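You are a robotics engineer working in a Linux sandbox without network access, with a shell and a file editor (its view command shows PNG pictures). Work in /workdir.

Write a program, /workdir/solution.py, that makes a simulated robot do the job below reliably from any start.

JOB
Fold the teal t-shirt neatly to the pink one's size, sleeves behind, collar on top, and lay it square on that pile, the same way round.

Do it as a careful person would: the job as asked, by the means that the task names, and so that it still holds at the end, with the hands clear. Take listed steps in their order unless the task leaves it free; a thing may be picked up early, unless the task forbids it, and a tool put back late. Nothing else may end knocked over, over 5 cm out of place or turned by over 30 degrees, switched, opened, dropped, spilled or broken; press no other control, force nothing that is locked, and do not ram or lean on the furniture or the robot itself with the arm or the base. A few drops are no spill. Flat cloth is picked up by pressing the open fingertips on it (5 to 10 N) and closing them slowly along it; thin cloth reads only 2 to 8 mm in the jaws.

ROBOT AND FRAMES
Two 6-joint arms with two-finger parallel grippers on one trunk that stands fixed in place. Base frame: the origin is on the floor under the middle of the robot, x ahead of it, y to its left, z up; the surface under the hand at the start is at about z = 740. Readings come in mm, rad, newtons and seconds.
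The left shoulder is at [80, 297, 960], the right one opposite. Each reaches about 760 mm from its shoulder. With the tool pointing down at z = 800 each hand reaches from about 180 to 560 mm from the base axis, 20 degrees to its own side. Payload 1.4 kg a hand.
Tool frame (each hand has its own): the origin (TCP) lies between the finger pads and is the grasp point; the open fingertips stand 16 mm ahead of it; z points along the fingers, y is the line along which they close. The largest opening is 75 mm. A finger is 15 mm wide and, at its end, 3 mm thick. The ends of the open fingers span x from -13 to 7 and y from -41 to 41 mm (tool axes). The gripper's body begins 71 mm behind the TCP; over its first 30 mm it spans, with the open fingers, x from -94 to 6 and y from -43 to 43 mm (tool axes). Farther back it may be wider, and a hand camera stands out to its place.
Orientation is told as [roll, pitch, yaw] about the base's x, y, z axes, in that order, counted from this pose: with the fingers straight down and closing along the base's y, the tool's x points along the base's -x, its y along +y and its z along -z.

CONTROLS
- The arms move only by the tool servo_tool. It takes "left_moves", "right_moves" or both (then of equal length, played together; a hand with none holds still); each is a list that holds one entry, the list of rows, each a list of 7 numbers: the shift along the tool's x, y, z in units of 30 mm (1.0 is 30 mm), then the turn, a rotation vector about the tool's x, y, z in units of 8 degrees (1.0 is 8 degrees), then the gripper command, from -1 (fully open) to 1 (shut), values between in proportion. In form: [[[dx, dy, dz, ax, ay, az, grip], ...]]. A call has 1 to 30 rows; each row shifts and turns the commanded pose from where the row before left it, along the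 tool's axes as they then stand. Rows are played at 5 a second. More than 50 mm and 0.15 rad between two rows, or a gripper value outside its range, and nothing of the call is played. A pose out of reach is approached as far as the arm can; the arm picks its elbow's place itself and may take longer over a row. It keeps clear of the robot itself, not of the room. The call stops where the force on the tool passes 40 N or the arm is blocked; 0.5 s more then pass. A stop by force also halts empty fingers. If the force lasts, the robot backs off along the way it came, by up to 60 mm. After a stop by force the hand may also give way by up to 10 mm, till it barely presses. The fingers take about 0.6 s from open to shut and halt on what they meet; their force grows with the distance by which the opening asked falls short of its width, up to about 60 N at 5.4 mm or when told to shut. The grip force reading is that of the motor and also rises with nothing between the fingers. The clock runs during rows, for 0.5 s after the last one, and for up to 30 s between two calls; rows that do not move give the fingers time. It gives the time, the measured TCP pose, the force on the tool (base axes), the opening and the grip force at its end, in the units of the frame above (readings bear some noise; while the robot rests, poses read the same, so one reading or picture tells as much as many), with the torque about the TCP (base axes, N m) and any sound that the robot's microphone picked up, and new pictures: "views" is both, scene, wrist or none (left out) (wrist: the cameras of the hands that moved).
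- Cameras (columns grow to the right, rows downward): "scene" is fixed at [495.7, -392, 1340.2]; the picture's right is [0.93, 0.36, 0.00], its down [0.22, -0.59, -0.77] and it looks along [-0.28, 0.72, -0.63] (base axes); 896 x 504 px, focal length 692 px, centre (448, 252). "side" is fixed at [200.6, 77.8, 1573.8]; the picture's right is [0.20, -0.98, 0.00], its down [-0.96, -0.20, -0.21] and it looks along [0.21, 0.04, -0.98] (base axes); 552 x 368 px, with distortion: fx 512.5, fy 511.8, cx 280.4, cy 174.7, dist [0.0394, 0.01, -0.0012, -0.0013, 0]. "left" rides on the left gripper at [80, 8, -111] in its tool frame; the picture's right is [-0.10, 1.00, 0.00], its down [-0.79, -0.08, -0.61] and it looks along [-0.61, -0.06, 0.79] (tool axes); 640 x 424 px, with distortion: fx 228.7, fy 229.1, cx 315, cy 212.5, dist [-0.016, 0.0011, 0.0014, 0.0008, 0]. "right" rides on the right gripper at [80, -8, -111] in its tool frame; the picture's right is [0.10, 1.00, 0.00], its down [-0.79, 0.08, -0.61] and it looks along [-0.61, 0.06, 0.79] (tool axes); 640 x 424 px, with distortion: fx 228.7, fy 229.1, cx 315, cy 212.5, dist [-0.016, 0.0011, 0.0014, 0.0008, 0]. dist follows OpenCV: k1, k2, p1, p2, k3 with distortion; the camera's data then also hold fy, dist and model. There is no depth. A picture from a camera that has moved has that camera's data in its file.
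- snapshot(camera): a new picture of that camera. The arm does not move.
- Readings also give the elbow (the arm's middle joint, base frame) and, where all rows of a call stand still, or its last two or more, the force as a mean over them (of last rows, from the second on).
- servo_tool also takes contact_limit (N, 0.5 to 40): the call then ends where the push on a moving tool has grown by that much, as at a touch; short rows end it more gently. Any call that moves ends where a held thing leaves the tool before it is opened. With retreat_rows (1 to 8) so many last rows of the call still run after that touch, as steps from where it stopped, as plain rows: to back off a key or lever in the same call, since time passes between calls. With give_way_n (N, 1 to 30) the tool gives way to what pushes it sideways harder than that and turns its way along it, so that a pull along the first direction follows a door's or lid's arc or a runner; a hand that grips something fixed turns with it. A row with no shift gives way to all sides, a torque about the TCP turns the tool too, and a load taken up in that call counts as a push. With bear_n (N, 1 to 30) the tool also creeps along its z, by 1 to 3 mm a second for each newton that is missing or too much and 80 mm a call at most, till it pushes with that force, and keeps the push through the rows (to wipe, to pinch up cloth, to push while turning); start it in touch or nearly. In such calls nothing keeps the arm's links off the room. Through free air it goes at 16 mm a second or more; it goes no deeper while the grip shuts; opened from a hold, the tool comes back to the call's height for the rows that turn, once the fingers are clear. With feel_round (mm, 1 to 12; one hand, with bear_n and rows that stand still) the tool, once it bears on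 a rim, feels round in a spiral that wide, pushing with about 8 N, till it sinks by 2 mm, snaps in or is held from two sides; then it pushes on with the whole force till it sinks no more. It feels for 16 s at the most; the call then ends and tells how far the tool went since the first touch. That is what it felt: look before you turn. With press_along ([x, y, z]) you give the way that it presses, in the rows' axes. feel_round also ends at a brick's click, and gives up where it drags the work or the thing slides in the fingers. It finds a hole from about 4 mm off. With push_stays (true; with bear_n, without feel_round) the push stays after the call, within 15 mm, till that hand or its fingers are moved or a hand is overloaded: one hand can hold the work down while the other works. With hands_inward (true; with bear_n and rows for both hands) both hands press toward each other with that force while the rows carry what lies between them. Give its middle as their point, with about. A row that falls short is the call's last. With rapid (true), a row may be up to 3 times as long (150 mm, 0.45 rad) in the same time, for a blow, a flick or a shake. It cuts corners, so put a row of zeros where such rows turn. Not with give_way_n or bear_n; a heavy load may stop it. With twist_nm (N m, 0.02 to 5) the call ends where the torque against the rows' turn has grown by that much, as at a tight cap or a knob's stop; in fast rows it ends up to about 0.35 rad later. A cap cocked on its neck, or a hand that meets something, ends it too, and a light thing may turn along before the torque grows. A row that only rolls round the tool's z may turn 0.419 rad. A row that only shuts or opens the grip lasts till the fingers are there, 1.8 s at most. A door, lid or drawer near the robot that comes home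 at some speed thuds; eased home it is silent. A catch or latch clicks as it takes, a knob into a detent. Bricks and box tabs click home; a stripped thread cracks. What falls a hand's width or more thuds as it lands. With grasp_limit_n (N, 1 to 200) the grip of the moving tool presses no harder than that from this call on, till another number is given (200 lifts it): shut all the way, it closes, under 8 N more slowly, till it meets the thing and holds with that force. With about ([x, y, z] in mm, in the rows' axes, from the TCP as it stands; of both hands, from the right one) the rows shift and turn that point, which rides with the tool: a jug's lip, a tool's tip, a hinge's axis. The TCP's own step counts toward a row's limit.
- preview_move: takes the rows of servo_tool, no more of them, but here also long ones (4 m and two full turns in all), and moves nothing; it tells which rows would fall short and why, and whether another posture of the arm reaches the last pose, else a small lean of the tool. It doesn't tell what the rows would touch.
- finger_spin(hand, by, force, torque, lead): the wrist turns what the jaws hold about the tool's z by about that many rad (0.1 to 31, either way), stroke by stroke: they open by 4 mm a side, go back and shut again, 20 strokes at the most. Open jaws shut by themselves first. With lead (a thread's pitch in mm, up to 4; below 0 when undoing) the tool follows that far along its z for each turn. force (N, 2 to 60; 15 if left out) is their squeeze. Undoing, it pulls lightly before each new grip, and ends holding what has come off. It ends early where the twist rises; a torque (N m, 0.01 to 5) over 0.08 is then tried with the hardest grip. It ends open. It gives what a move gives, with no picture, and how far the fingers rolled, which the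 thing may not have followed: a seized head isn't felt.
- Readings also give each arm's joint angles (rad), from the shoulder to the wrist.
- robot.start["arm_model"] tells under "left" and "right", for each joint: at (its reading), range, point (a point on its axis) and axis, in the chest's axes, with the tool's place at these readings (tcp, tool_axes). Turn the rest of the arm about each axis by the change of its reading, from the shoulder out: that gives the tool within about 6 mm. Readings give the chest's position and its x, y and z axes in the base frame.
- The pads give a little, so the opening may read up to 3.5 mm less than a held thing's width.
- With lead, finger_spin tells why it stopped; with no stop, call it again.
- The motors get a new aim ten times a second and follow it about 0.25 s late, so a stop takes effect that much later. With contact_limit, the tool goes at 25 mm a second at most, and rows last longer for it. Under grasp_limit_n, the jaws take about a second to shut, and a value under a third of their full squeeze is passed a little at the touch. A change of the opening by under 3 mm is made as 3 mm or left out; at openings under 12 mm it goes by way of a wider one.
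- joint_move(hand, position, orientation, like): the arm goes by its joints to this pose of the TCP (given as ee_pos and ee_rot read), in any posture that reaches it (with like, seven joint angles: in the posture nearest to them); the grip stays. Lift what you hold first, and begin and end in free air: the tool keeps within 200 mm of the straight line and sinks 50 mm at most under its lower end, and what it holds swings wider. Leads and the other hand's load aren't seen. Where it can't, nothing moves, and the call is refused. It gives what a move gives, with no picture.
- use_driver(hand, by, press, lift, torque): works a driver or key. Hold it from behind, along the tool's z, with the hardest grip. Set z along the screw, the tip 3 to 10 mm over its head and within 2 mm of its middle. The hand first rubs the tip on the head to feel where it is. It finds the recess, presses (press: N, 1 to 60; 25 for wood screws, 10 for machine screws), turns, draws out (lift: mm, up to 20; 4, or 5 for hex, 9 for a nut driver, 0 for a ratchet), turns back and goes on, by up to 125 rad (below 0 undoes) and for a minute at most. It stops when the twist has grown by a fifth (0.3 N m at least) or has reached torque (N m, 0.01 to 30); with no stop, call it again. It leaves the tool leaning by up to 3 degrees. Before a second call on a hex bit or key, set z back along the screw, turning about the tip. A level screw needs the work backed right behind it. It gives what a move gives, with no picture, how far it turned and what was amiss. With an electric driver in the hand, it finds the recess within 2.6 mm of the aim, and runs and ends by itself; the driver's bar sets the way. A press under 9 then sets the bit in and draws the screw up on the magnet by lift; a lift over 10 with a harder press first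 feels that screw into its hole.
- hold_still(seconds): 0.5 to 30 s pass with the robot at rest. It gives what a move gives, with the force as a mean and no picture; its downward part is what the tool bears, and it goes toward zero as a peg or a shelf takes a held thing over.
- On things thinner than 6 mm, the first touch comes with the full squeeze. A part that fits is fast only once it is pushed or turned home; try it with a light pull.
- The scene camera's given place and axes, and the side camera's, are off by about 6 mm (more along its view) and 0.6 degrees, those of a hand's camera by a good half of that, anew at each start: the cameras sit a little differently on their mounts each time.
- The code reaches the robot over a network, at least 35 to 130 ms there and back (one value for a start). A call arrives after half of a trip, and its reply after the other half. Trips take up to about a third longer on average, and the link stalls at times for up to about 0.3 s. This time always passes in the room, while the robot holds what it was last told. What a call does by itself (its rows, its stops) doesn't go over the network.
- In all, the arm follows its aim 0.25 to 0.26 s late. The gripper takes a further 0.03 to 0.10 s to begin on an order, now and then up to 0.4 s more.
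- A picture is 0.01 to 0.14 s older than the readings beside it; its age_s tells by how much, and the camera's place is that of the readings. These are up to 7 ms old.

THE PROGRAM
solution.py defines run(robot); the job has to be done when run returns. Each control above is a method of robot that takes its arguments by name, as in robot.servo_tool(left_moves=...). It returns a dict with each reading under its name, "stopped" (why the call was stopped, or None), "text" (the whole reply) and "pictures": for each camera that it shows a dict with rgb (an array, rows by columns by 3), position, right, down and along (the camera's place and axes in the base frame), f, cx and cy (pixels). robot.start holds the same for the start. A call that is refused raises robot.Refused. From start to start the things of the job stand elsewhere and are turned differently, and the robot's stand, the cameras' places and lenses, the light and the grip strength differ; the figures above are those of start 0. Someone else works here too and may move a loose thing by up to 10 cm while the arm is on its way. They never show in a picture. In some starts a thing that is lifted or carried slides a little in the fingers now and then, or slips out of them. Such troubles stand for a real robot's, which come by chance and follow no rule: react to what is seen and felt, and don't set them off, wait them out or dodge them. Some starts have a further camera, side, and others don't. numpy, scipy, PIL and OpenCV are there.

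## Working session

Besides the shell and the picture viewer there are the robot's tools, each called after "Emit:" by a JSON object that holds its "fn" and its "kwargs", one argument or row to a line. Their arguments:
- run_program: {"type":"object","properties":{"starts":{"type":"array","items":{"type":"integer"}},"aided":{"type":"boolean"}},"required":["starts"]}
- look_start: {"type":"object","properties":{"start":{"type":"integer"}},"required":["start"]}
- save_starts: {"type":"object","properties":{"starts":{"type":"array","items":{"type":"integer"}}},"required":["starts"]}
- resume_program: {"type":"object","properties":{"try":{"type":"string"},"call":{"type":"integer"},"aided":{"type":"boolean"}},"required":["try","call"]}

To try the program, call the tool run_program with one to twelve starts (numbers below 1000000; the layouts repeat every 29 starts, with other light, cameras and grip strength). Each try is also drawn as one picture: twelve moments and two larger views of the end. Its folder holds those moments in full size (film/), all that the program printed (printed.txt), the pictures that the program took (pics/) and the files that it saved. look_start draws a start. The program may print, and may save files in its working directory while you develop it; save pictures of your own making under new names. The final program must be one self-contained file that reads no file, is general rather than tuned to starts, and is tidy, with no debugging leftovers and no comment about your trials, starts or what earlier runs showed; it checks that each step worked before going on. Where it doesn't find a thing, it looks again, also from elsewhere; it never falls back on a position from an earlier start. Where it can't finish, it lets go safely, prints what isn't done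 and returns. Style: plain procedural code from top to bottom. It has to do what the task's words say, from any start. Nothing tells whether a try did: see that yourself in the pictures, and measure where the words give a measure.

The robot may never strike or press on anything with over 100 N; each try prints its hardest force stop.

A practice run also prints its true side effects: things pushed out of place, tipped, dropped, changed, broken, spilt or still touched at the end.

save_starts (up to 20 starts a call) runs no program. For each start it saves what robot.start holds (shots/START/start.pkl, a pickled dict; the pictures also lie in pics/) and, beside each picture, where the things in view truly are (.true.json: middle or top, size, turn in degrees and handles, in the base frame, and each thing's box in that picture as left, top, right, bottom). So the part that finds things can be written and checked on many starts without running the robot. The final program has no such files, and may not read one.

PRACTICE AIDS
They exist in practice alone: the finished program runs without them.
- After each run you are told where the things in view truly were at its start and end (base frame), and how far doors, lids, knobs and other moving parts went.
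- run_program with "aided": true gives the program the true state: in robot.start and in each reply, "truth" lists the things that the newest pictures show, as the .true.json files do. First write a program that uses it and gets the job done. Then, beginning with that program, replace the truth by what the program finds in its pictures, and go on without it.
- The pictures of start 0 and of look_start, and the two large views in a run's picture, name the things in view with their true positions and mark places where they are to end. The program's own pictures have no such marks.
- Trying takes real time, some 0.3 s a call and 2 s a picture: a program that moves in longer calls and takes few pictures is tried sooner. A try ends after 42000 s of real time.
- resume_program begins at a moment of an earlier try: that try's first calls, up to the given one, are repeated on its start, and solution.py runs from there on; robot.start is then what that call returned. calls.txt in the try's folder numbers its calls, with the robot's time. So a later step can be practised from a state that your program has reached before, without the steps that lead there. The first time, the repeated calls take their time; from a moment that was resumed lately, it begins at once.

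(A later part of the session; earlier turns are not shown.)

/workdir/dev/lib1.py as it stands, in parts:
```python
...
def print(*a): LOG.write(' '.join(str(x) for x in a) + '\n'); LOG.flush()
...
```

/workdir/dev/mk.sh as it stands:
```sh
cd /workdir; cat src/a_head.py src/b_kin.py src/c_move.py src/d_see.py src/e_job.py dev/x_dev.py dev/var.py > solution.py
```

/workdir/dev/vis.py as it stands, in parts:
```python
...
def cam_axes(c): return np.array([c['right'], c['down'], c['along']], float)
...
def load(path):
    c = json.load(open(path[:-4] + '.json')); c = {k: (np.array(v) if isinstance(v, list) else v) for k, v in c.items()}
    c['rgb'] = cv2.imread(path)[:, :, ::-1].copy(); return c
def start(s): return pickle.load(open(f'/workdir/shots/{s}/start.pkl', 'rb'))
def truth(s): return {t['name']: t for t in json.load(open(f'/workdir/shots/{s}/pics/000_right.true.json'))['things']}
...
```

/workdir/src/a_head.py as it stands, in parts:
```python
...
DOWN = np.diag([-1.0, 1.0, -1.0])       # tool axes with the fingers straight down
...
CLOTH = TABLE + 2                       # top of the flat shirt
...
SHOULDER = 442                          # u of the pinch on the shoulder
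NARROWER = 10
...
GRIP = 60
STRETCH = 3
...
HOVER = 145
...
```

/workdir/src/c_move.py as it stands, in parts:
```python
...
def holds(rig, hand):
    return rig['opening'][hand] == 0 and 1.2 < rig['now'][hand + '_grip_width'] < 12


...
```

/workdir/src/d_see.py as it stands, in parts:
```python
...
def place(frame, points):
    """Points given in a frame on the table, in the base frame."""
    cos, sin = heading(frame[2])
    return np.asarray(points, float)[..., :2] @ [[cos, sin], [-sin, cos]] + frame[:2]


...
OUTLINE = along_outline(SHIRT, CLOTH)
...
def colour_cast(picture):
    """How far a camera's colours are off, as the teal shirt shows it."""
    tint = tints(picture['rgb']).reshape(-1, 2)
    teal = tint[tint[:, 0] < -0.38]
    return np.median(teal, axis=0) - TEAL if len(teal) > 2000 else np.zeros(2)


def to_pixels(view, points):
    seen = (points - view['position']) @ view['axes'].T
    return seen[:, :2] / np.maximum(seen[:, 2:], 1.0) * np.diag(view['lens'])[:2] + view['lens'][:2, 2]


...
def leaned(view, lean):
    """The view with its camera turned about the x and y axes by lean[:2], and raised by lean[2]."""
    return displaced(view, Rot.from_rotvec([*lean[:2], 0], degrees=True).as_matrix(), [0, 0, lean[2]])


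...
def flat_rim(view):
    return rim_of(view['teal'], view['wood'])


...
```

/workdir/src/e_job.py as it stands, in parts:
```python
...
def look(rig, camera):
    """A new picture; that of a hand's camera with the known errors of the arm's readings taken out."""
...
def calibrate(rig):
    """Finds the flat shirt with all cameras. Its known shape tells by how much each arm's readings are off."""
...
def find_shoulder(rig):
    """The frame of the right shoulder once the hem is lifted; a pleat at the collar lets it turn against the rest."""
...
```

```bash
cd /workdir; ls runs | tail -14; ls runs/010_start8 runs/010_start8/pics | head -120; cat dev/pt.py; head -40 runs/010_start8/log.txt; nproc
```

```text
009_start5
009_start8
010_start12
010_start13
010_start15
010_start16
010_start19
010_start21
010_start25
010_start26
010_start28
010_start3
010_start5
010_start8
runs/010_start8:
calls.txt
film
film.png
log.txt
pics
printed.txt
solution.py

runs/010_start8/pics:
000_left.json
000_left.png
000_right.json
000_right.png
000_scene.json
000_scene.png
000_side.json
000_side.png
002_left.json
002_left.png
003_right.json
003_right.png
004_scene.json
004_scene.png
006_right.json
006_right.png
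008_right.json
008_right.png
012_right.json
012_right.png
015_right.json
015_right.png
023_left.json
023_left.png
025_left.json
025_left.png
028_left.json
028_left.png
031_left.json
031_left.png
036_left.json
036_left.png
036_right.json
036_right.png
036_scene.json
036_scene.png
037_left.json
037_left.png
037_right.json
037_right.png
037_scene.json
037_scene.png
043_right.json
043_right.png
046_left.json
046_left.png
047_right.json
047_right.png
052_left.json
052_left.png
056_left.json
056_left.png
057_right.json
057_right.png
060_left.json
060_left.png
061_right.json
061_right.png
066_left.json
066_left.png
070_left.json
070_left.png
071_right.json
071_right.png
075_left.json
075_left.png
076_right.json
076_right.png
081_left.json
081_left.png
085_left.json
085_left.png
086_right.json
086_right.png
089_left.json
089_left.png
090_right.json
090_right.png
095_left.json
095_left.png
099_left.json
099_left.png
100_right.json
100_right.png
103_left.json
103_left.png
104_right.json
104_right.png
107_scene.json
107_scene.png
108_side.json
108_side.png
"""offline perception helpers"""
import sys; sys.path.insert(0,'/workdir/dev')
import vis, glob, time, pickle
for f in ('a_head','b_kin','d_see'): exec(open(f'/workdir/src/{f}.py').read())
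np.set_printoptions(precision=1,suppress=True,linewidth=200)
def offline(path,opening=42):
    c=vis.load(path); h='left' if 'left' in path else 'right'; d=vis.start(0); c0=d['pictures'][h]; R0=Rot.from_euler('xyz',d[h+'_ee_rot']).as_matrix()@DOWN
    M=R0.T@vis.cam_axes(c0).T; off=R0.T@(np.array(c0['position'])-d[h+'_ee_pos']); R=vis.cam_axes(c).T@M.T; tip=c['position']-R@off+16*R[:,2]
    import os; cast=colour_cast(vis.load(os.path.dirname(path)+f'/000_{h}.png'))
    v=hand_view(c,cast,tip,R,opening,0); v['rgb']=cv2.undistort(c['rgb'],v['lens'],np.array(c['dist'],float)); return v
def true_frame(s):
    t=vis.truth(s%29)['teal t-shirt']; oc=np.array(t['own_corners'])[:,:2]; o=(oc[0]+oc[1])/2; u=np.array(t['neck'][:2])-o; return np.r_[o,np.degrees(np.arctan2(u[1],u[0]))]
def draw(v,rim,model,frame,lean,text=''):
    im=v['rgb'][:,:,::-1].copy(); im[~v['free']]//=2
    for x,y in rim[0].round().astype(int): im[y,x]=(0,255,255)
    for x,y in to_pixels(leaned(v,lean),np.c_[place(frame,model),model[:,2]])[::4]:
        if 0<=x<639 and 0<=y<423: cv2.circle(im,(int(round(x)),int(round(y))),1,(0,0,255),-1)
    cv2.putText(im,text,(5,415),0,0.6,(0,255,255),2); return im
def sheet(ims,n,out='/tmp/m1.png',w=None):
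    ims=list(ims)+[ims[0]*0]*(-len(ims)%n); im=np.vstack([np.hstack(ims[i:i+n]) for i in range(0,len(ims),n)])
    if w: im=cv2.resize(im,None,fx=w/im.shape[1],fy=w/im.shape[1],interpolation=cv2.INTER_AREA)
    cv2.imwrite(out,im)
VAR {'GRIP': 60, 'STRETCH': 8}
  1 find_shirt                 t=1.6 l [ 302.4  150.3 1000.8] [ -1.  -1. -12.] F [-4.  3. -3.] w 22.6 0.0 
  1 find_shirt                 t=1.6 r [ 280.  -100.3  999.2] [ 4. -1.  8.] F [-1. -0. -2.] w 22.6 0.0 
    search find_shirt/search_shirt [260.2 210.   -0.6] lean [-2.  -2.8  6. ] met 1.00
    search find_shirt/search_shirt [235.  206.1   1.7] lean [-2.8 -0.9 -0.4] met 1.00
    match find_shirt/true_heading frame [244.9 213.1  -0.7] moved [-15.3   3.1  -0.1] lean [ 0.8 -0.  -0.4] met 0.99 955
    match find_shirt frame [260.4 208.9  -0.7] moved [ 0.3 -1.1  0. ] lean [-2.2 -2.8  6.4] met 1.00 806
    match find_shirt frame [248.  207.4  -0.7] moved [13.   1.4  0. ] lean [-2.8 -0.8 -0.2] met 1.00 714
  4 measure_pile/spot_pile/overvie t=5.0 r [279.8 -99.7 999.3] [ 4. -1.  8.] F [-1.  0. -0.] w 22.6 0.1 
  6 measure_pile/beside_pile   t=6.5 r [ 328.2  -55.7 1009.3] [ 7. -3. -3.] F [-4. -3. -4.] w 22.6 0.0 
    match measure_pile frame [247.6 206.5  -0.6] moved [-0.4 -1.   0.1] lean [-2.7 -0.6 -1. ] met 1.00 958
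    measure measure_pile/measure [ 402.  -272.3   -0.3] len 236 [198. 200. 204. 206. 206. 210. 210. 212. 212.]
  8 take_hem                   t=8.5 l [418.8 259.9 931.7] [  0. -10.  -0.] F [-3. -0.  1.] w 22.6 0.1 
  9 take_hem/pinch             t=10.8 r [284.7 103.3 778.6] [ 1. 12.  4.] F [ 5.  7. -0.] w 42.6 0.0 
    match take_hem/pinch/sight frame [242.6 208.9  -1. ] moved [-5.4  1.4 -0.3] lean [-3.3 -1.7 -5.4] met 0.99 819
 11 take_hem/pinch             t=12.3 r [274.7 107.8 753.7] [-0. 12.  4.] F [-4. -7.  1.] w 42.6 0.0 
 12 take_hem/pinch/bear        t=14.6 r [275.9 110.3 749.4] [ 0. 12.  4.] F [-1. -3.  4.] w 42.3 0.0 
    match take_hem/pinch/sight frame [242.8 211.9  -1.1] moved [ 0.2  3.  -0.1] lean [-3.2 -1.8 -5. ] met 0.98 773
 14 take_hem/pinch/bear        t=18.1 r [274.7 115.9 747.3] [ 1. 13.  5.] F [-4. -7.  8.] w 2.6 56.1 
 15 take_hem/pinch/set_fingers t=19.1 r [275.2 116.2 747.6] [ 1. 13.  5.] F [-1. -3.  6.] w 2.6 55.6 
 16 take_hem/shift             t=20.6 r [274.6 108.8 778.8] [-0. 11.  4.] F [ 5.  7. -1.] w 2.6 56.0 
 17 take_hem                   t=23.5 r [241.3 -97.6 911.6] [ 0. -1. 30.] F [ 0.  1. -1.] w 2.6 55.8 
 18 take_shoulder              t=25.1 l [484.6 100.7 961.5] [ -1. -13.  -0.] F [-4.  2. -2.] w 22.6 0.0 
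    search take_shoulder/search_shirt [130.1 -88.6  29.6] lean [1.8 0.4 3.9] met 0.85
 20 take_shoulder/pinch        t=28.1 l [566.2  44.1 776.6] [ -1. -25.  20.] F [-7.  4. -0.] w 42.6 0.0 
    match take_shoulder/pinch/sight frame [131.6 -40.2  24.3] moved [ 1.5 48.4 -5.3] lean [1.7 0.8 7.5] met 1.00 658
 22 take_shoulder/pinch        t=29.4 l [579.   46.4 764.4] [ -3. -27.  21.] F [-0. -1.  0.] w 42.6 0.2 
    match take_shoulder/pinch/sight frame [124.8 -20.6  22.3] moved [-6.8 19.6 -2.1] lean [2.4 1.1 4.7] met 0.91 586
 24 take_shoulder/pinch        t=30.7 l [579.6  49.4 749.8] [ -1. -25.  20.] F [ 4. -3. -0.] w 42.6 0.0 
 25 take_shoulder/pinch/bear   t=33.5 l [582.7  48.1 743.2] [ -2. -26.  20.] F [-1.  0.  4.] w 41.5 0.5 
    match take_shoulder/pinch/sight frame [124.2  -9.4  20.4] moved [-0.6 11.1 -1.9] lean [2.8 0.7 3.5] met 0.88 620
 27 take_shoulder/pinch/bear   t=36.8 l [582.2  49.  740.9] [ -3. -28.  21.] F [-7.  4.  7.] w 3.2 40.1 
 28 take_shoulder/pinch/set_finger t=37.9 l [583.1  49.5 741. ] [ -3. -28.  21.] F [-2.  1.  7.] w 3.2 40.2 
 29 take_shoulder/shift        t=39.4 l [565.7  58.  767.1] [  1. -23.  19.] F [-6.  3. -0.] w 3.2 40.0 
 30 lay_strip                  t=44.5 l [ 496.   312.4 1135.4] [-20. -36.  67.] F [-2. -0. -4.] w 3.2 40.5 
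 30 lay_strip                  t=44.5 r [ 389.4  -86.5 1138.6] [-22. -22.  80.] F [3. 3. 4.] w 2.6 56.4 
   TRUE [[410, -102, 864], [420, -104, 1070], [498, 229, 965], [443, 271, 803]] [508.0, 337.0, 1077.0] 1153.0 wall 1533
 31 lay_strip                  t=50.7 l [537.3 303.6 759. ] [ -1. -26.  66.] F [-6.  0. -0.] w 3.2 40.4 
 31 lay_strip                  t=50.7 r [ 427.5 -103.   755.2] [-1.  0. 75.] F [-2. -0.  1.] w 2.6 56.3 
   TRUE [[312, -91, 741], [373, -129, 741], [363, 264, 748], [438, 254, 741]] [485.0, 344.0, 742.0] 774.0 wall 1751
2
```

```bash
cd /workdir; cat dev/vis.py | head -40; cat > dev/pt.py <<'EOF'
"""offline perception helpers"""
import sys, os; sys.path.insert(0,'/workdir/dev')
import vis, glob, time, pickle
for f in ('a_head','b_kin','c_move','d_see','e_job'): exec(open(f'/workdir/src/{f}.py').read())
np.set_printoptions(precision=1,suppress=True,linewidth=200)
def glide(*a,**k): pass
def ee_of(c,h):
    d=vis.start(0); c0=d['pictures'][h]; R0=Rot.from_euler('xyz',d[h+'_ee_rot']).as_matrix()@DOWN
    M=R0.T@vis.cam_axes(c0).T; off=R0.T@(np.array(c0['position'])-d[h+'_ee_pos']); R=vis.cam_axes(c).T@M.T
    return c['position']-R@off, Rot.from_matrix(R@DOWN).as_euler('xyz')
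class Replay:
    def __init__(s,folder): s.f=folder; s.pics={}
    def snapshot(s,camera): return {'pictures':{camera:s.pics[camera]}}
def rig_of(folder):
    cams=[c for c in ('left','right','scene','side') if os.path.exists(f'{folder}/pics/000_{c}.png')]
    rig=dict(robot=Replay(folder),now={},opening={h:22 for h in HANDS},aim={h:np.zeros(5) for h in HANDS},
      errors={h: dict(shift=np.zeros(2), turn=np.zeros(3), height=0.0) for h in HANDS},cast={c:colour_cast(vis.load(f'{folder}/pics/000_{c}.png')) for c in cams})
    for c in cams: show(rig,f'{folder}/pics/000_{c}.png',75)
    return rig
def show(rig,path,opening=22):
    cam=path.split('_')[-1][:-4]; c=vis.load(path); rig['robot'].pics[cam]=c
    if cam in HANDS:
        p,r=ee_of(c,cam); rig['now'].update({cam+'_ee_pos':p,cam+'_ee_rot':r,cam+'_grip_width':opening})
    return cam
def seen(rig,path,opening=22):
    cam=show(rig,path,opening); v=look(rig,cam); c=rig['robot'].pics[cam]
    v['rgb']=cv2.undistort(c['rgb'],v['lens'],np.array(c.get('dist',np.zeros(5)),float)); return v
def calibrated(folder):
    rig=rig_of(folder); show(rig,sorted(glob.glob(folder+'/pics/*_left.png'))[1]); show(rig,sorted(glob.glob(folder+'/pics/*_right.png'))[1])
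    return rig,calibrate(rig)
def true_frame(s):
    t=vis.truth(s%29)['teal t-shirt']; oc=np.array(t['own_corners'])[:,:2]; o=(oc[0]+oc[1])/2; u=np.array(t['neck'][:2])-o; return np.r_[o,np.degrees(np.arctan2(u[1],u[0]))]
def draw(v,rim,model,frame,lean,text=''):
    im=v['rgb'][:,:,::-1].copy(); im[~v['free']]//=2
    for x,y in rim[0].round().astype(int): im[y,x]=(0,255,255)
    for x,y in to_pixels(leaned(v,lean),np.c_[place(frame,model),model[:,2]])[::4]:
        if 0<=x<639 and 0<=y<423: cv2.circle(im,(int(round(x)),int(round(y))),1,(0,0,255),-1)
    cv2.putText(im,text,(5,415),0,0.6,(0,255,255),2); return im
def sheet(ims,n,out='/tmp/m1.png',w=None):
    ims=list(ims)+[ims[0]*0]*(-len(ims)%n); im=np.vstack([np.hstack(ims[i:i+n]) for i in range(0,len(ims),n)])
    if w: im=cv2.resize(im,None,fx=w/im.shape[1],fy=w/im.shape[1],interpolation=cv2.INTER_AREA)
    cv2.imwrite(out,im)
EOF
cat > /tmp/o1.py <<'EOF'
exec(open('/workdir/dev/pt.py').read())
ims=[]
for s in (12,13,15,16,19,21,25,26,28,3,5,8):
    f=f'/workdir/runs/010_start{s}'; t=time.time()
    try: rig,sh=calibrated(f)
    except Trouble as e: print(s,e); continue
    print(s,sh,'err',sh-true_frame(s),{h[0]:(e['shift'],round(e['height'],1),e['turn']) for h,e in rig['errors'].items()},'%.1fs'%(time.time()-t))
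    p=sorted(glob.glob(f+'/pics/*_left.png'))[2]; v=seen(rig,p)
    try:
        fr=find_shoulder(rig); im=draw(v,flat_rim(v),OUTLINE[(OUTLINE[:,0]>380)&(OUTLINE[:,1]<-50)],fr,np.zeros(3),f'{s} {fr}')
        x,y=to_pixels(v,np.r_[place(fr,(SHOULDER,-105)),CLOTH][None])[0]; cv2.circle(im,(int(x),int(y)),4,(255,255,255),2)
    except Trouble as e: print(e); im=v['rgb'][:,:,::-1].copy()
    ims.append(im)
sheet(ims,3,w=1900)
EOF
python3 /tmp/o1.py
```

```text
import numpy as np, cv2, json, pickle
from scipy.spatial.transform import Rotation as Rot
def cam_axes(c): return np.array([c['right'], c['down'], c['along']], float)
def project(c, P):
    q = (np.asarray(P, float) - c['position']) @ cam_axes(c).T
    z = np.maximum(q[..., 2], 1e-3); x, y = q[..., 0] / z, q[..., 1] / z
    k1, k2, p1, p2, k3 = c.get('dist', np.zeros(5))
    r2 = np.minimum(x * x + y * y, 6); g = 1 + r2 * (k1 + r2 * (k2 + r2 * k3))
    u = x * g + 2 * p1 * x * y + p2 * (r2 + 2 * x * x); v = y * g + p1 * (r2 + 2 * y * y) + 2 * p2 * x * y
    return np.stack([c['cx'] + c['f'] * u, c['cy'] + c.get('fy', c['f']) * v], -1)
def rays(c, uv):
    K = np.array([[c['f'], 0, c['cx']], [0, c.get('fy', c['f']), c['cy']], [0, 0, 1.]])
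    n = cv2.undistortPoints(np.asarray(uv, np.float64).reshape(-1, 1, 2), K, np.array(c.get('dist', np.zeros(5)), float)).reshape(-1, 2)
    return np.c_[n, np.ones(len(n))]
def to_plane(c, uv, z):
    d = rays(c, uv) @ cam_axes(c); p = np.array(c['position'])
    return p + d * ((z - p[2]) / d[:, 2:3])
def top(c, z=742, x=(100, 850), y=(-550, 600), s=2.0):
    X, Y = np.meshgrid(np.arange(x[1], x[0], -s), np.arange(y[1], y[0], -s), indexing='ij')
    uv = project(c, np.stack([X, Y, np.full_like(X, z)], -1)).astype(np.float32)
    return cv2.remap(c['rgb'], uv[..., 0], uv[..., 1], cv2.INTER_LINEAR)
def load(path):
    c = json.load(open(path[:-4] + '.json')); c = {k: (np.array(v) if isinstance(v, list) else v) for k, v in c.items()}
    c['rgb'] = cv2.imread(path)[:, :, ::-1].copy(); return c
def start(s): return pickle.load(open(f'/workdir/shots/{s}/start.pkl', 'rb'))
def truth(s): return {t['name']: t for t in json.load(open(f'/workdir/shots/{s}/pics/000_right.true.json'))['things']}
HALF=[(0,0),(0,182),(296,182),(282,214),(383,279),(456,166),(484,80),(500,59),(489,40),(484,0)]
OUT=np.array(HALF+[(u,-v) for u,v in HALF[-2:0:-1]],float)
def tealness(rgb):
    f=rgb.astype(np.float32); r,g,b=f[...,0],f[...,1],f[...,2]
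    return ((g+b)/2-r)/(f.sum(-1)/3+10)
def densify(P,step=3):
    out=[]
    for a,b in zip(P,np.roll(P,-1,0)):
        n=max(1,int(np.linalg.norm(b-a)/step)); out+= [a+(b-a)*k/n for k in range(n)]
    return np.array(out)
def true_outline(t):
    oc=np.array(t['own_corners']); o=(oc[0]+oc[1])/2; u=np.array(t['neck'])-o; u[2]=0; u/=np.linalg.norm(u); v=np.array([-u[1],u[0],0])
    D=densify(OUT,1); return o+D[:,:1]*u+D[:,1:]*v
def wood_edge(rgb):
12 [184.2  90.6  -0. ] err [-2.8 -4.4 -0. ] {'l': (array([ 4.5, -1.8]), np.float64(-2.1), array([-0.1,  2.5, -1.6])), 'r': (array([ 5.2, 10.5]), np.float64(-0.9), array([-4. , -1.6,  3.9]))} 2.3s
13 [209.5 184.6   0.7] err [-4.   4.1 -0.3] {'l': (array([-9.8,  1. ]), np.float64(5.3), array([-1.1, -0.9,  3.8])), 'r': (array([-11.8,   0.6]), np.float64(2.0), array([2.5, 0. , 4.5]))} 1.9s
15 [177.1 181.1   0.4] err [ 2.6 -2.4  0.4] {'l': (array([1.5, 6.1]), np.float64(-1.8), array([ 0.9, -0.5,  2.6])), 'r': (array([ 2.7, -0.2]), np.float64(0.4), array([-3.1, -0.3, -4.4]))} 1.7s
16 [221.4 108.7   0.4] err [ 0.9 -7.8  0.4] {'l': (array([0.2, 1.3]), np.float64(-0.1), array([ 1.6,  2.3, -5. ])), 'r': (array([ 2.5, -1.2]), np.float64(4.8), array([-1.7,  2. , -0.1]))} 1.7s
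19 [184.8  95.5  -0. ] err [-2.2  0.5 -0. ] {'l': (array([-2.4,  6.1]), np.float64(-10.8), array([ 2.8,  1.6, -0.1])), 'r': (array([-1.9, -1.4]), np.float64(-4.8), array([ 0.9, -2.3, -1.1]))} 1.9s
21 [187.1  94.   -0.1] err [ 0.1 -1.  -0.1] {'l': (array([-6.9,  4. ]), np.float64(3.3), array([ 1.6,  0.2, -4.2])), 'r': (array([-10.1,  -3.3]), np.float64(3.9), array([1.9, 0.1, 2.5]))} 2.2s
25 [268.6 141.4  -3.4] err [ 4.1 -7.6  0.3] {'l': (array([-1.6,  2.9]), np.float64(6.3), array([ 1.2,  0.5, -3.2])), 'r': (array([ 2.3, -0.6]), np.float64(6.0), array([-2. ,  1.7, -2.2]))} 1.8s
26 [188.4  92.   -0.1] err [ 1.4 -3.  -0.1] {'l': (array([ 3., -1.]), np.float64(2.6), array([0.1, 0. , 0.1])), 'r': (array([-7.7,  1.1]), np.float64(7.0), array([-0.3,  0.3,  0.8]))} 2.1s
28 [226.4 182.2  -0.5] err [-6.1  1.2 -0. ] {'l': (array([-11.4,   4.7]), np.float64(5.4), array([1.5, 2.1, 0.8])), 'r': (array([-5.8, -2. ]), np.float64(-9.8), array([ 3.3, -0.5,  3.8]))} 1.9s
I do not see the shoulder of the teal t-shirt
3 [192.1 170.4   3.4] err [ 0.1 -1.6  0.5] {'l': (array([-14.6,  11.8]), np.float64(5.7), array([ 5. , -0.6,  0.8])), 'r': (array([ -4. , -10.8]), np.float64(-2.0), array([ 2.6, -0.6,  0.3]))} 2.5s
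5 [181.9  94.3   0. ] err [-5.1 -0.7  0. ] {'l': (array([-5.6,  2. ]), np.float64(-1.7), array([ 1.4,  1.1, -5.2])), 'r': (array([-6.5,  1.2]), np.float64(3.6), array([-0.5, -1.3,  3.4]))} 2.0s
8 [249.3 210.8  -0.6] err [ 2.8  6.8 -0.1] {'l': (array([-9.7, -4.4]), np.float64(6.3), array([-3.4, -0.4, -0. ])), 'r': (array([3.6, 1.2]), np.float64(-0.6), array([ 0.9, -2.8,  2.2]))} 1.8s
```

View /tmp/m1.png

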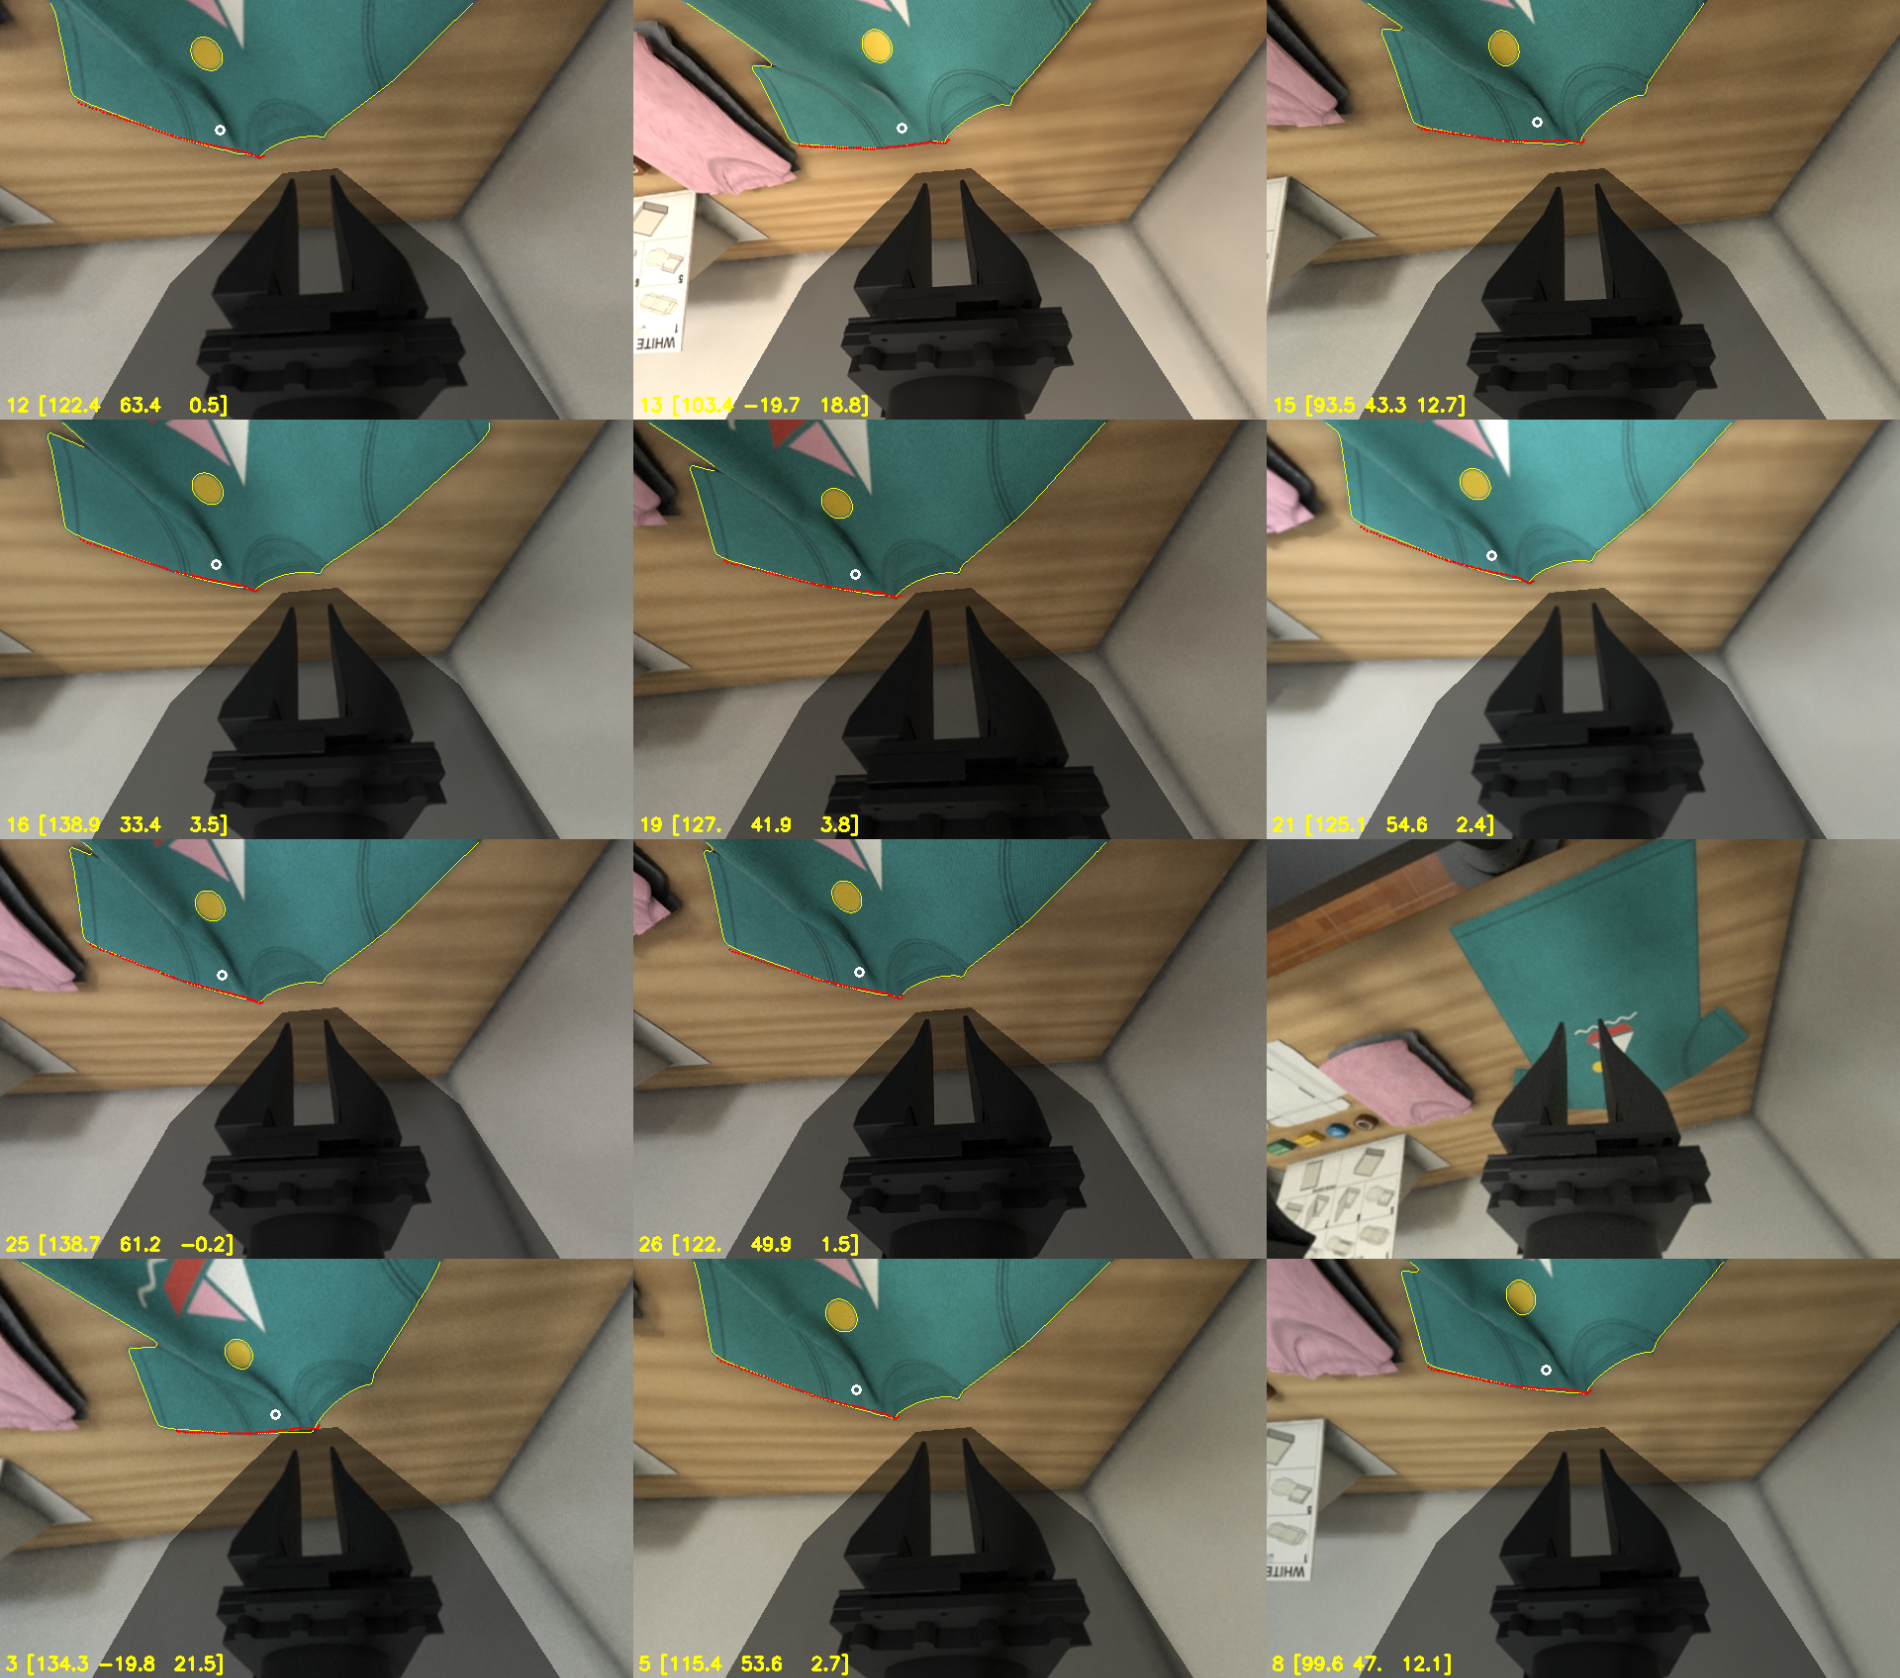

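```bash
cd /workdir; cat > dev/var.py <<'EOF'
VAR = {12: dict(GRIP=60), 16: dict(GRIP=54), 25: dict(GRIP=60), 13: dict(GRIP=72), 19: dict(NARROWER=0), 21: dict(GRIP=54, STRETCH=8),
       5: dict(GRIP=72, STRETCH=8), 8: dict(STRETCH=8), 3: dict(NARROWER=16), 28: dict(STRETCH=-2), 26: dict(GRIP=66, HOVER=160), 15: dict(GRIP=66, NARROWER=0)}
EOF
bash dev/mk.sh; mkdir -p /tmp/dry; cd /tmp/dry; for s in 12 16 25 13 3 28; do echo == $s; timeout 250 python3 /workdir/dev/dry3.py $s 2>&1 | tail -8; done
```

```text
== 12
12 take_middle/pinch/bear       rows 11 gap 33@0 margin {'l': 0.3, 'r': 0.27} body {'l': -4, 'r': 135} wall 271 lean {'l': 31, 'r': 18} <<<
12 take_middle/pinch/set_fingers rows 2 gap 50@0 margin {'l': 0.3, 'r': 0.42} body {'l': -4, 'r': 135} wall 271 lean {'l': 31, 'r': 18} <<<
12 lay_on_pile                  rows 17 gap 53@16 margin {'l': 0.06, 'r': 0.06} body {'l': -4, 'r': -5} wall 183 lean {'l': 33, 'r': 10} <<<
12 lay_on_pile/let_go/set_fingers rows 2 gap 53@0 margin {'l': 0.83, 'r': 0.53} body {'l': -4, 'r': -5} wall 112 lean {'l': 33, 'r': 10} <<<
12 lay_on_pile/let_go/shift     rows 4 gap 53@1 margin {'l': 0.69, 'r': 0.45} body {'l': -4, 'r': -5} wall 137 lean {'l': 33, 'r': 10} <<<
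beyond the far, left, near and right edge: [ 2. -2.  0.  2.]
12 time 83
== 16
16 lay_on_pile                  rows 17 gap 42@12 margin {'l': 0.05, 'r': 0.05} body {'l': -3, 'r': -3} wall 177 lean {'l': 33, 'r': 10} <<<
16 lay_on_pile/let_go/set_fingers rows 2 gap 42@0 margin {'l': 0.63, 'r': 0.57} body {'l': -3, 'r': -3} wall 99 lean {'l': 33, 'r': 10} <<<
16 lay_on_pile/let_go/shift     rows 4 gap 42@0 margin {'l': 0.46, 'r': 0.45} body {'l': -3, 'r': -3} wall 120 lean {'l': 33, 'r': 10} <<<
beyond the far, left, near and right edge: [ 2. -2.  0.  4.]
16 time 83
== 25
beyond the far, left, near and right edge: [ 2. -2. -1.  1.]
25 time 83
== 13
13 take_middle/pinch/bear       rows 11 gap 44@0 margin {'l': 0.24, 'r': 0.25} body {'l': -15, 'r': 139} wall 281 lean {'l': 30, 'r': 22} <<<
13 take_middle/pinch/set_fingers rows 2 gap 59@0 margin {'l': 0.24, 'r': 0.43} body {'l': -15, 'r': 139} wall 281 lean {'l': 30, 'r': 22} <<<
13 take_middle/pinch/shift      rows 5 gap 24@2 margin {'l': 0.28, 'r': 0.35} body {'l': -11, 'r': 99} wall 308 lean {'l': 21, 'r': 22} <<<
beyond the far, left, near and right edge: [ 1. -1. -0.  3.]
13 time 84
== 3
3 take_middle/pinch/bear       rows 11 gap 34@0 margin {'l': 0.32, 'r': 0.39} body {'l': -3, 'r': 134} wall 265 lean {'l': 31, 'r': 18} <<<
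3 take_middle/pinch/set_fingers rows 2 gap 50@0 margin {'l': 0.32, 'r': 0.52} body {'l': -3, 'r': 134} wall 265 lean {'l': 31, 'r': 18} <<<
beyond the far, left, near and right edge: [ 3. -1. -0.  2.]
3 time 82
== 28
28 take_middle/pinch/bear       rows 11 gap 39@0 margin {'l': 0.2, 'r': 0.24} body {'l': -9, 'r': 130} wall 282 lean {'l': 34, 'r': 21} <<<
28 take_middle/pinch/set_fingers rows 2 gap 58@0 margin {'l': 0.2, 'r': 0.41} body {'l': -9, 'r': 130} wall 282 lean {'l': 34, 'r': 21} <<<
28 take_middle/pinch/shift      rows 5 gap 22@4 margin {'l': 0.23, 'r': 0.33} body {'l': -5, 'r': 99} wall 310 lean {'l': 23, 'r': 21} <<<
beyond the far, left, near and right edge: [ 3. -1. -1.  3.]
28 time 83
```

Emit:
{"fn": "run_program", "kwargs": {
  "starts": [12,16,25,13,19,21,5,8,3,28,26,15],
  "aided": true
}}

```text
start 12: the program ran to its end; ended at 121 s after 72 calls; force stops 0; side effects: none; picture: runs/011_start12/film.png
truly, at the start (base frame, mm): teal t-shirt middle [447.0, 95.0, 742.0], its own corners (two of the hem, then the upper outer ends) [[187.0, 277.0, 742.0], [187.0, -87.0, 743.0], [574.0, -179.0, 743.0], [574.0, 369.0, 743.0]], the middle of its top edge [671.0, 95.0, 742.0], 100% lying open; folded pink t-shirt middle [310.0, -289.0, 771.0], turned -90.0 degrees; folded grey t-shirt middle [308.0, -287.0, 750.0], turned -93.0 degrees
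truly, at the end (base frame, mm): teal t-shirt middle [300.0, -322.0, 787.0], its own corners (two of the hem, then the upper outer ends) [[393.0, -285.0, 791.0], [366.0, -356.0, 783.0], [363.0, -454.0, 741.0], [364.0, -271.0, 798.0]], the middle of its top edge [429.0, -311.0, 783.0], 35% lying open; white card box right front ear middle [213.0, -532.0, 741.0], turned to -0.0 degrees (shut 90.0, open 0.0); white card box right side middle [212.0, -623.0, 742.0], turned to -0.0 degrees (shut 90.0, open 0.0); white card box front wall middle [313.0, -533.0, 741.0], turned to -0.0 degrees (shut 90.0, open 0.0); white card box wall top middle [313.0, -510.0, 741.0], turned to 0.0 degrees (shut 90.0, open 0.0); white card box inner wall middle [313.0, -488.0, 741.0], turned to 0.0 degrees (shut 90.0, open 0.0); white card box middle [313.0, -623.0, 742.0], turned -180.0 degrees; white card box right back ear middle [213.0, -713.0, 742.0], turned to -0.0 degrees (shut 90.0, open 0.0); white card box back wall middle [313.0, -714.0, 741.0], turned to -0.0 degrees (shut 90.0, open 0.0); white card box left front ear middle [413.0, -532.0, 741.0], turned to -0.0 degrees (shut 90.0, open 0.0); white card box left side middle [414.0, -623.0, 742.0], turned to -0.0 degrees (shut 90.0, open 0.0); white card box right lid wing middle [222.0, -802.0, 741.0], turned to 0.0 degrees (shut 90.0, open 0.0); folded pink t-shirt middle [310.0, -289.0, 771.0], turned -90.0 degrees; white card box left back ear middle [413.0, -713.0, 742.0], turned to -0.0 degrees (shut 90.0, open 0.0); white card box lid middle [313.0, -800.0, 741.0], turned to 0.0 degrees (shut 90.0, open 0.0); brown heat tape middle [483.0, -520.0, 748.0], turned -90.0 degrees
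truly, parts that move: white card box inner wall turns from 90 (shut) to 0 (open) degrees: 0 at the start, 0 to 0 on the way, 0 at the end; white card box wall top turns from 90 (shut) to 0 (open) degrees: 0 at the start, 0 to 0 on the way, 0 at the end; white card box front wall turns from 90 (shut) to 0 (open) degrees: -0 at the start, -0 to -0 on the way, -0 at the end; white card box left front ear turns from 90 (shut) to 0 (open) degrees: 0 at the start, 0 to 0 on the way, -0 at the end; white card box left side turns from 90 (shut) to 0 (open) degrees: 0 at the start, 0 to 0 on the way, -0 at the end; white card box right front ear turns from 90 (shut) to 0 (open) degrees: 0 at the start, 0 to 0 on the way, -0 at the end; white card box right side turns from 90 (shut) to 0 (open) degrees: -0 at the start, -0 to -0 on the way, -0 at the end; white card box back wall turns from 90 (shut) to 0 (open) degrees: -0 at the start, -0 to -0 on the way, -0 at the end
beyond the far, left, near and right edge: [ 7.  0. 11. 35.]

start 16: the program ran to its end; ended at 123 s after 72 calls; force stops 0; side effects: none; picture: runs/011_start16/film.png
truly, at the start (base frame, mm): teal t-shirt middle [480.0, 117.0, 742.0], its own corners (two of the hem, then the upper outer ends) [[220.0, 299.0, 742.0], [221.0, -66.0, 743.0], [607.0, -157.0, 743.0], [606.0, 391.0, 743.0]], the middle of its top edge [704.0, 117.0, 742.0], 100% lying open; folded pink t-shirt middle [312.0, -311.0, 771.0], turned -90.0 degrees; folded grey t-shirt middle [309.0, -309.0, 750.0], turned -93.0 degrees
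truly, at the end (base frame, mm): teal t-shirt middle [312.0, -319.0, 798.0], its own corners (two of the hem, then the upper outer ends) [[415.0, -321.0, 794.0], [335.0, -393.0, 798.0], [391.0, -309.0, 804.0], [388.0, -317.0, 803.0]], the middle of its top edge [436.0, -311.0, 775.0], 30% lying open; white card box right front ear middle [212.0, -532.0, 741.0], turned to 0.0 degrees (shut 90.0, open 0.0); white card box front wall middle [313.0, -533.0, 741.0], turned to -0.0 degrees (shut 90.0, open 0.0); white card box right side middle [212.0, -623.0, 741.0], turned to 0.0 degrees (shut 90.0, open 0.0); white card box wall top middle [313.0, -510.0, 741.0], turned to 0.0 degrees (shut 90.0, open 0.0); white card box inner wall middle [313.0, -488.0, 741.0], turned to 0.0 degrees (shut 90.0, open 0.0); white card box middle [313.0, -623.0, 741.0], turned 180.0 degrees; white card box right back ear middle [212.0, -713.0, 741.0], turned to 0.0 degrees (shut 90.0, open 0.0); white card box left front ear middle [413.0, -532.0, 741.0], turned to 0.0 degrees (shut 90.0, open 0.0); white card box back wall middle [313.0, -714.0, 741.0], turned to -0.0 degrees (shut 90.0, open 0.0); white card box left side middle [413.0, -623.0, 741.0], turned to 0.0 degrees (shut 90.0, open 0.0); folded pink t-shirt middle [312.0, -311.0, 771.0], turned -90.0 degrees; folded grey t-shirt middle [309.0, -309.0, 750.0], turned -93.0 degrees; brown heat tape middle [483.0, -520.0, 748.0], turned -90.0 degrees; white card box left back ear middle [413.0, -713.0, 741.0], turned to 0.0 degrees (shut 90.0, open 0.0); blue tin middle [483.0, -610.0, 748.0], turned -90.0 degrees
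truly, parts that move: white card box inner wall turns from 90 (shut) to 0 (open) degrees: 0 at the start, 0 to 0 on the way, 0 at the end; white card box wall top turns from 90 (shut) to 0 (open) degrees: 0 at the start, 0 to 0 on the way, 0 at the end; white card box front wall turns from 90 (shut) to 0 (open) degrees: -0 at the start, -0 to -0 on the way, -0 at the end; white card box left front ear turns from 90 (shut) to 0 (open) degrees: 0 at the start, 0 to 0 on the way, 0 at the end; white card box right front ear turns from 90 (shut) to 0 (open) degrees: 0 at the start, 0 to 0 on the way, 0 at the end; white card box left side turns from 90 (shut) to 0 (open) degrees: 0 at the start, 0 to 0 on the way, 0 at the end; white card box right side turns from 90 (shut) to 0 (open) degrees: 0 at the start, 0 to 0 on the way, 0 at the end; white card box right back ear turns from 90 (shut) to 0 (open) degrees: 0 at the start, 0 to 0 on the way, 0 at the end
beyond the far, left, near and right edge: [10. 13.  8. 13.]

start 25: the program ran to its end; ended at 113 s after 67 calls; force stops 0; side effects: none; picture: runs/011_start25/film.png
truly, at the start (base frame, mm): teal t-shirt middle [524.0, 132.0, 742.0], its own corners (two of the hem, then the upper outer ends) [[276.0, 331.0, 742.0], [253.0, -33.0, 743.0], [633.0, -150.0, 743.0], [668.0, 398.0, 743.0]], the middle of its top edge [748.0, 118.0, 742.0], 100% lying open; folded pink t-shirt middle [442.0, -330.0, 771.0], turned -97.0 degrees; folded grey t-shirt middle [440.0, -333.0, 750.0], turned -100.0 degrees
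truly, at the end (base frame, mm): teal t-shirt middle [438.0, -348.0, 800.0], its own corners (two of the hem, then the upper outer ends) [[516.0, -364.0, 787.0], [505.0, -379.0, 784.0], [504.0, -324.0, 813.0], [497.0, -359.0, 793.0]], the middle of its top edge [565.0, -360.0, 780.0], 28% lying open; white card box right front ear middle [262.0, -532.0, 741.0], turned to 0.0 degrees (shut 90.0, open 0.0); white card box right side middle [262.0, -623.0, 741.0], turned to 0.0 degrees (shut 90.0, open 0.0); white card box front wall middle [363.0, -533.0, 741.0], turned to -0.0 degrees (shut 90.0, open 0.0); white card box wall top middle [363.0, -510.0, 741.0], turned to 0.0 degrees (shut 90.0, open 0.0); white card box inner wall middle [363.0, -488.0, 741.0], turned to 0.0 degrees (shut 90.0, open 0.0); white card box middle [363.0, -623.0, 741.0], turned 180.0 degrees; white card box right back ear middle [262.0, -713.0, 741.0], turned to 0.0 degrees (shut 90.0, open 0.0); white card box back wall middle [363.0, -714.0, 741.0], turned to -0.0 degrees (shut 90.0, open 0.0); white card box left front ear middle [463.0, -532.0, 741.0], turned to 0.0 degrees (shut 90.0, open 0.0); white card box left side middle [463.0, -623.0, 741.0], turned to 0.0 degrees (shut 90.0, open 0.0); white card box right lid wing middle [272.0, -802.0, 741.0], turned to 0.0 degrees (shut 90.0, open 0.0); folded pink t-shirt middle [442.0, -330.0, 771.0], turned -97.0 degrees; white card box left back ear middle [463.0, -713.0, 741.0], turned to 0.0 degrees (shut 90.0, open 0.0); white card box lid middle [363.0, -800.0, 741.0], turned to 0.0 degrees (shut 90.0, open 0.0); folded grey t-shirt middle [440.0, -333.0, 750.0], turned -100.0 degrees
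truly, parts that move: white card box inner wall turns from 90 (shut) to 0 (open) degrees: 0 at the start, 0 to 0 on the way, 0 at the end; white card box wall top turns from 90 (shut) to 0 (open) degrees: 0 at the start, 0 to 0 on the way, 0 at the end; white card box front wall turns from 90 (shut) to 0 (open) degrees: -0 at the start, -0 to -0 on the way, -0 at the end; white card box left front ear turns from 90 (shut) to 0 (open) degrees: 0 at the start, 0 to 0 on the way, 0 at the end; white card box right front ear turns from 90 (shut) to 0 (open) degrees: 0 at the start, 0 to 0 on the way, 0 at the end; white card box left side turns from 90 (shut) to 0 (open) degrees: 0 at the start, 0 to 0 on the way, 0 at the end; white card box left back ear turns from 90 (shut) to 0 (open) degrees: 0 at the start, 0 to 0 on the way, 0 at the end; white card box right side turns from 90 (shut) to 0 (open) degrees: 0 at the start, 0 to 0 on the way, 0 at the end
beyond the far, left, near and right edge: [ 15. -11.  -0.  25.]

start 13: the program ran to its end; ended at 106 s after 67 calls; force stops 0; side effects: none; picture: runs/011_start13/film.png
truly, at the start (base frame, mm): teal t-shirt middle [473.0, 185.0, 742.0], its own corners (two of the hem, then the upper outer ends) [[210.0, 363.0, 742.0], [217.0, -2.0, 743.0], [605.0, -87.0, 743.0], [595.0, 462.0, 743.0]], the middle of its top edge [697.0, 189.0, 742.0], 100% lying open; folded pink t-shirt middle [500.0, -288.0, 771.0], turned -84.0 degrees; folded grey t-shirt middle [500.0, -281.0, 750.0], turned -86.0 degrees
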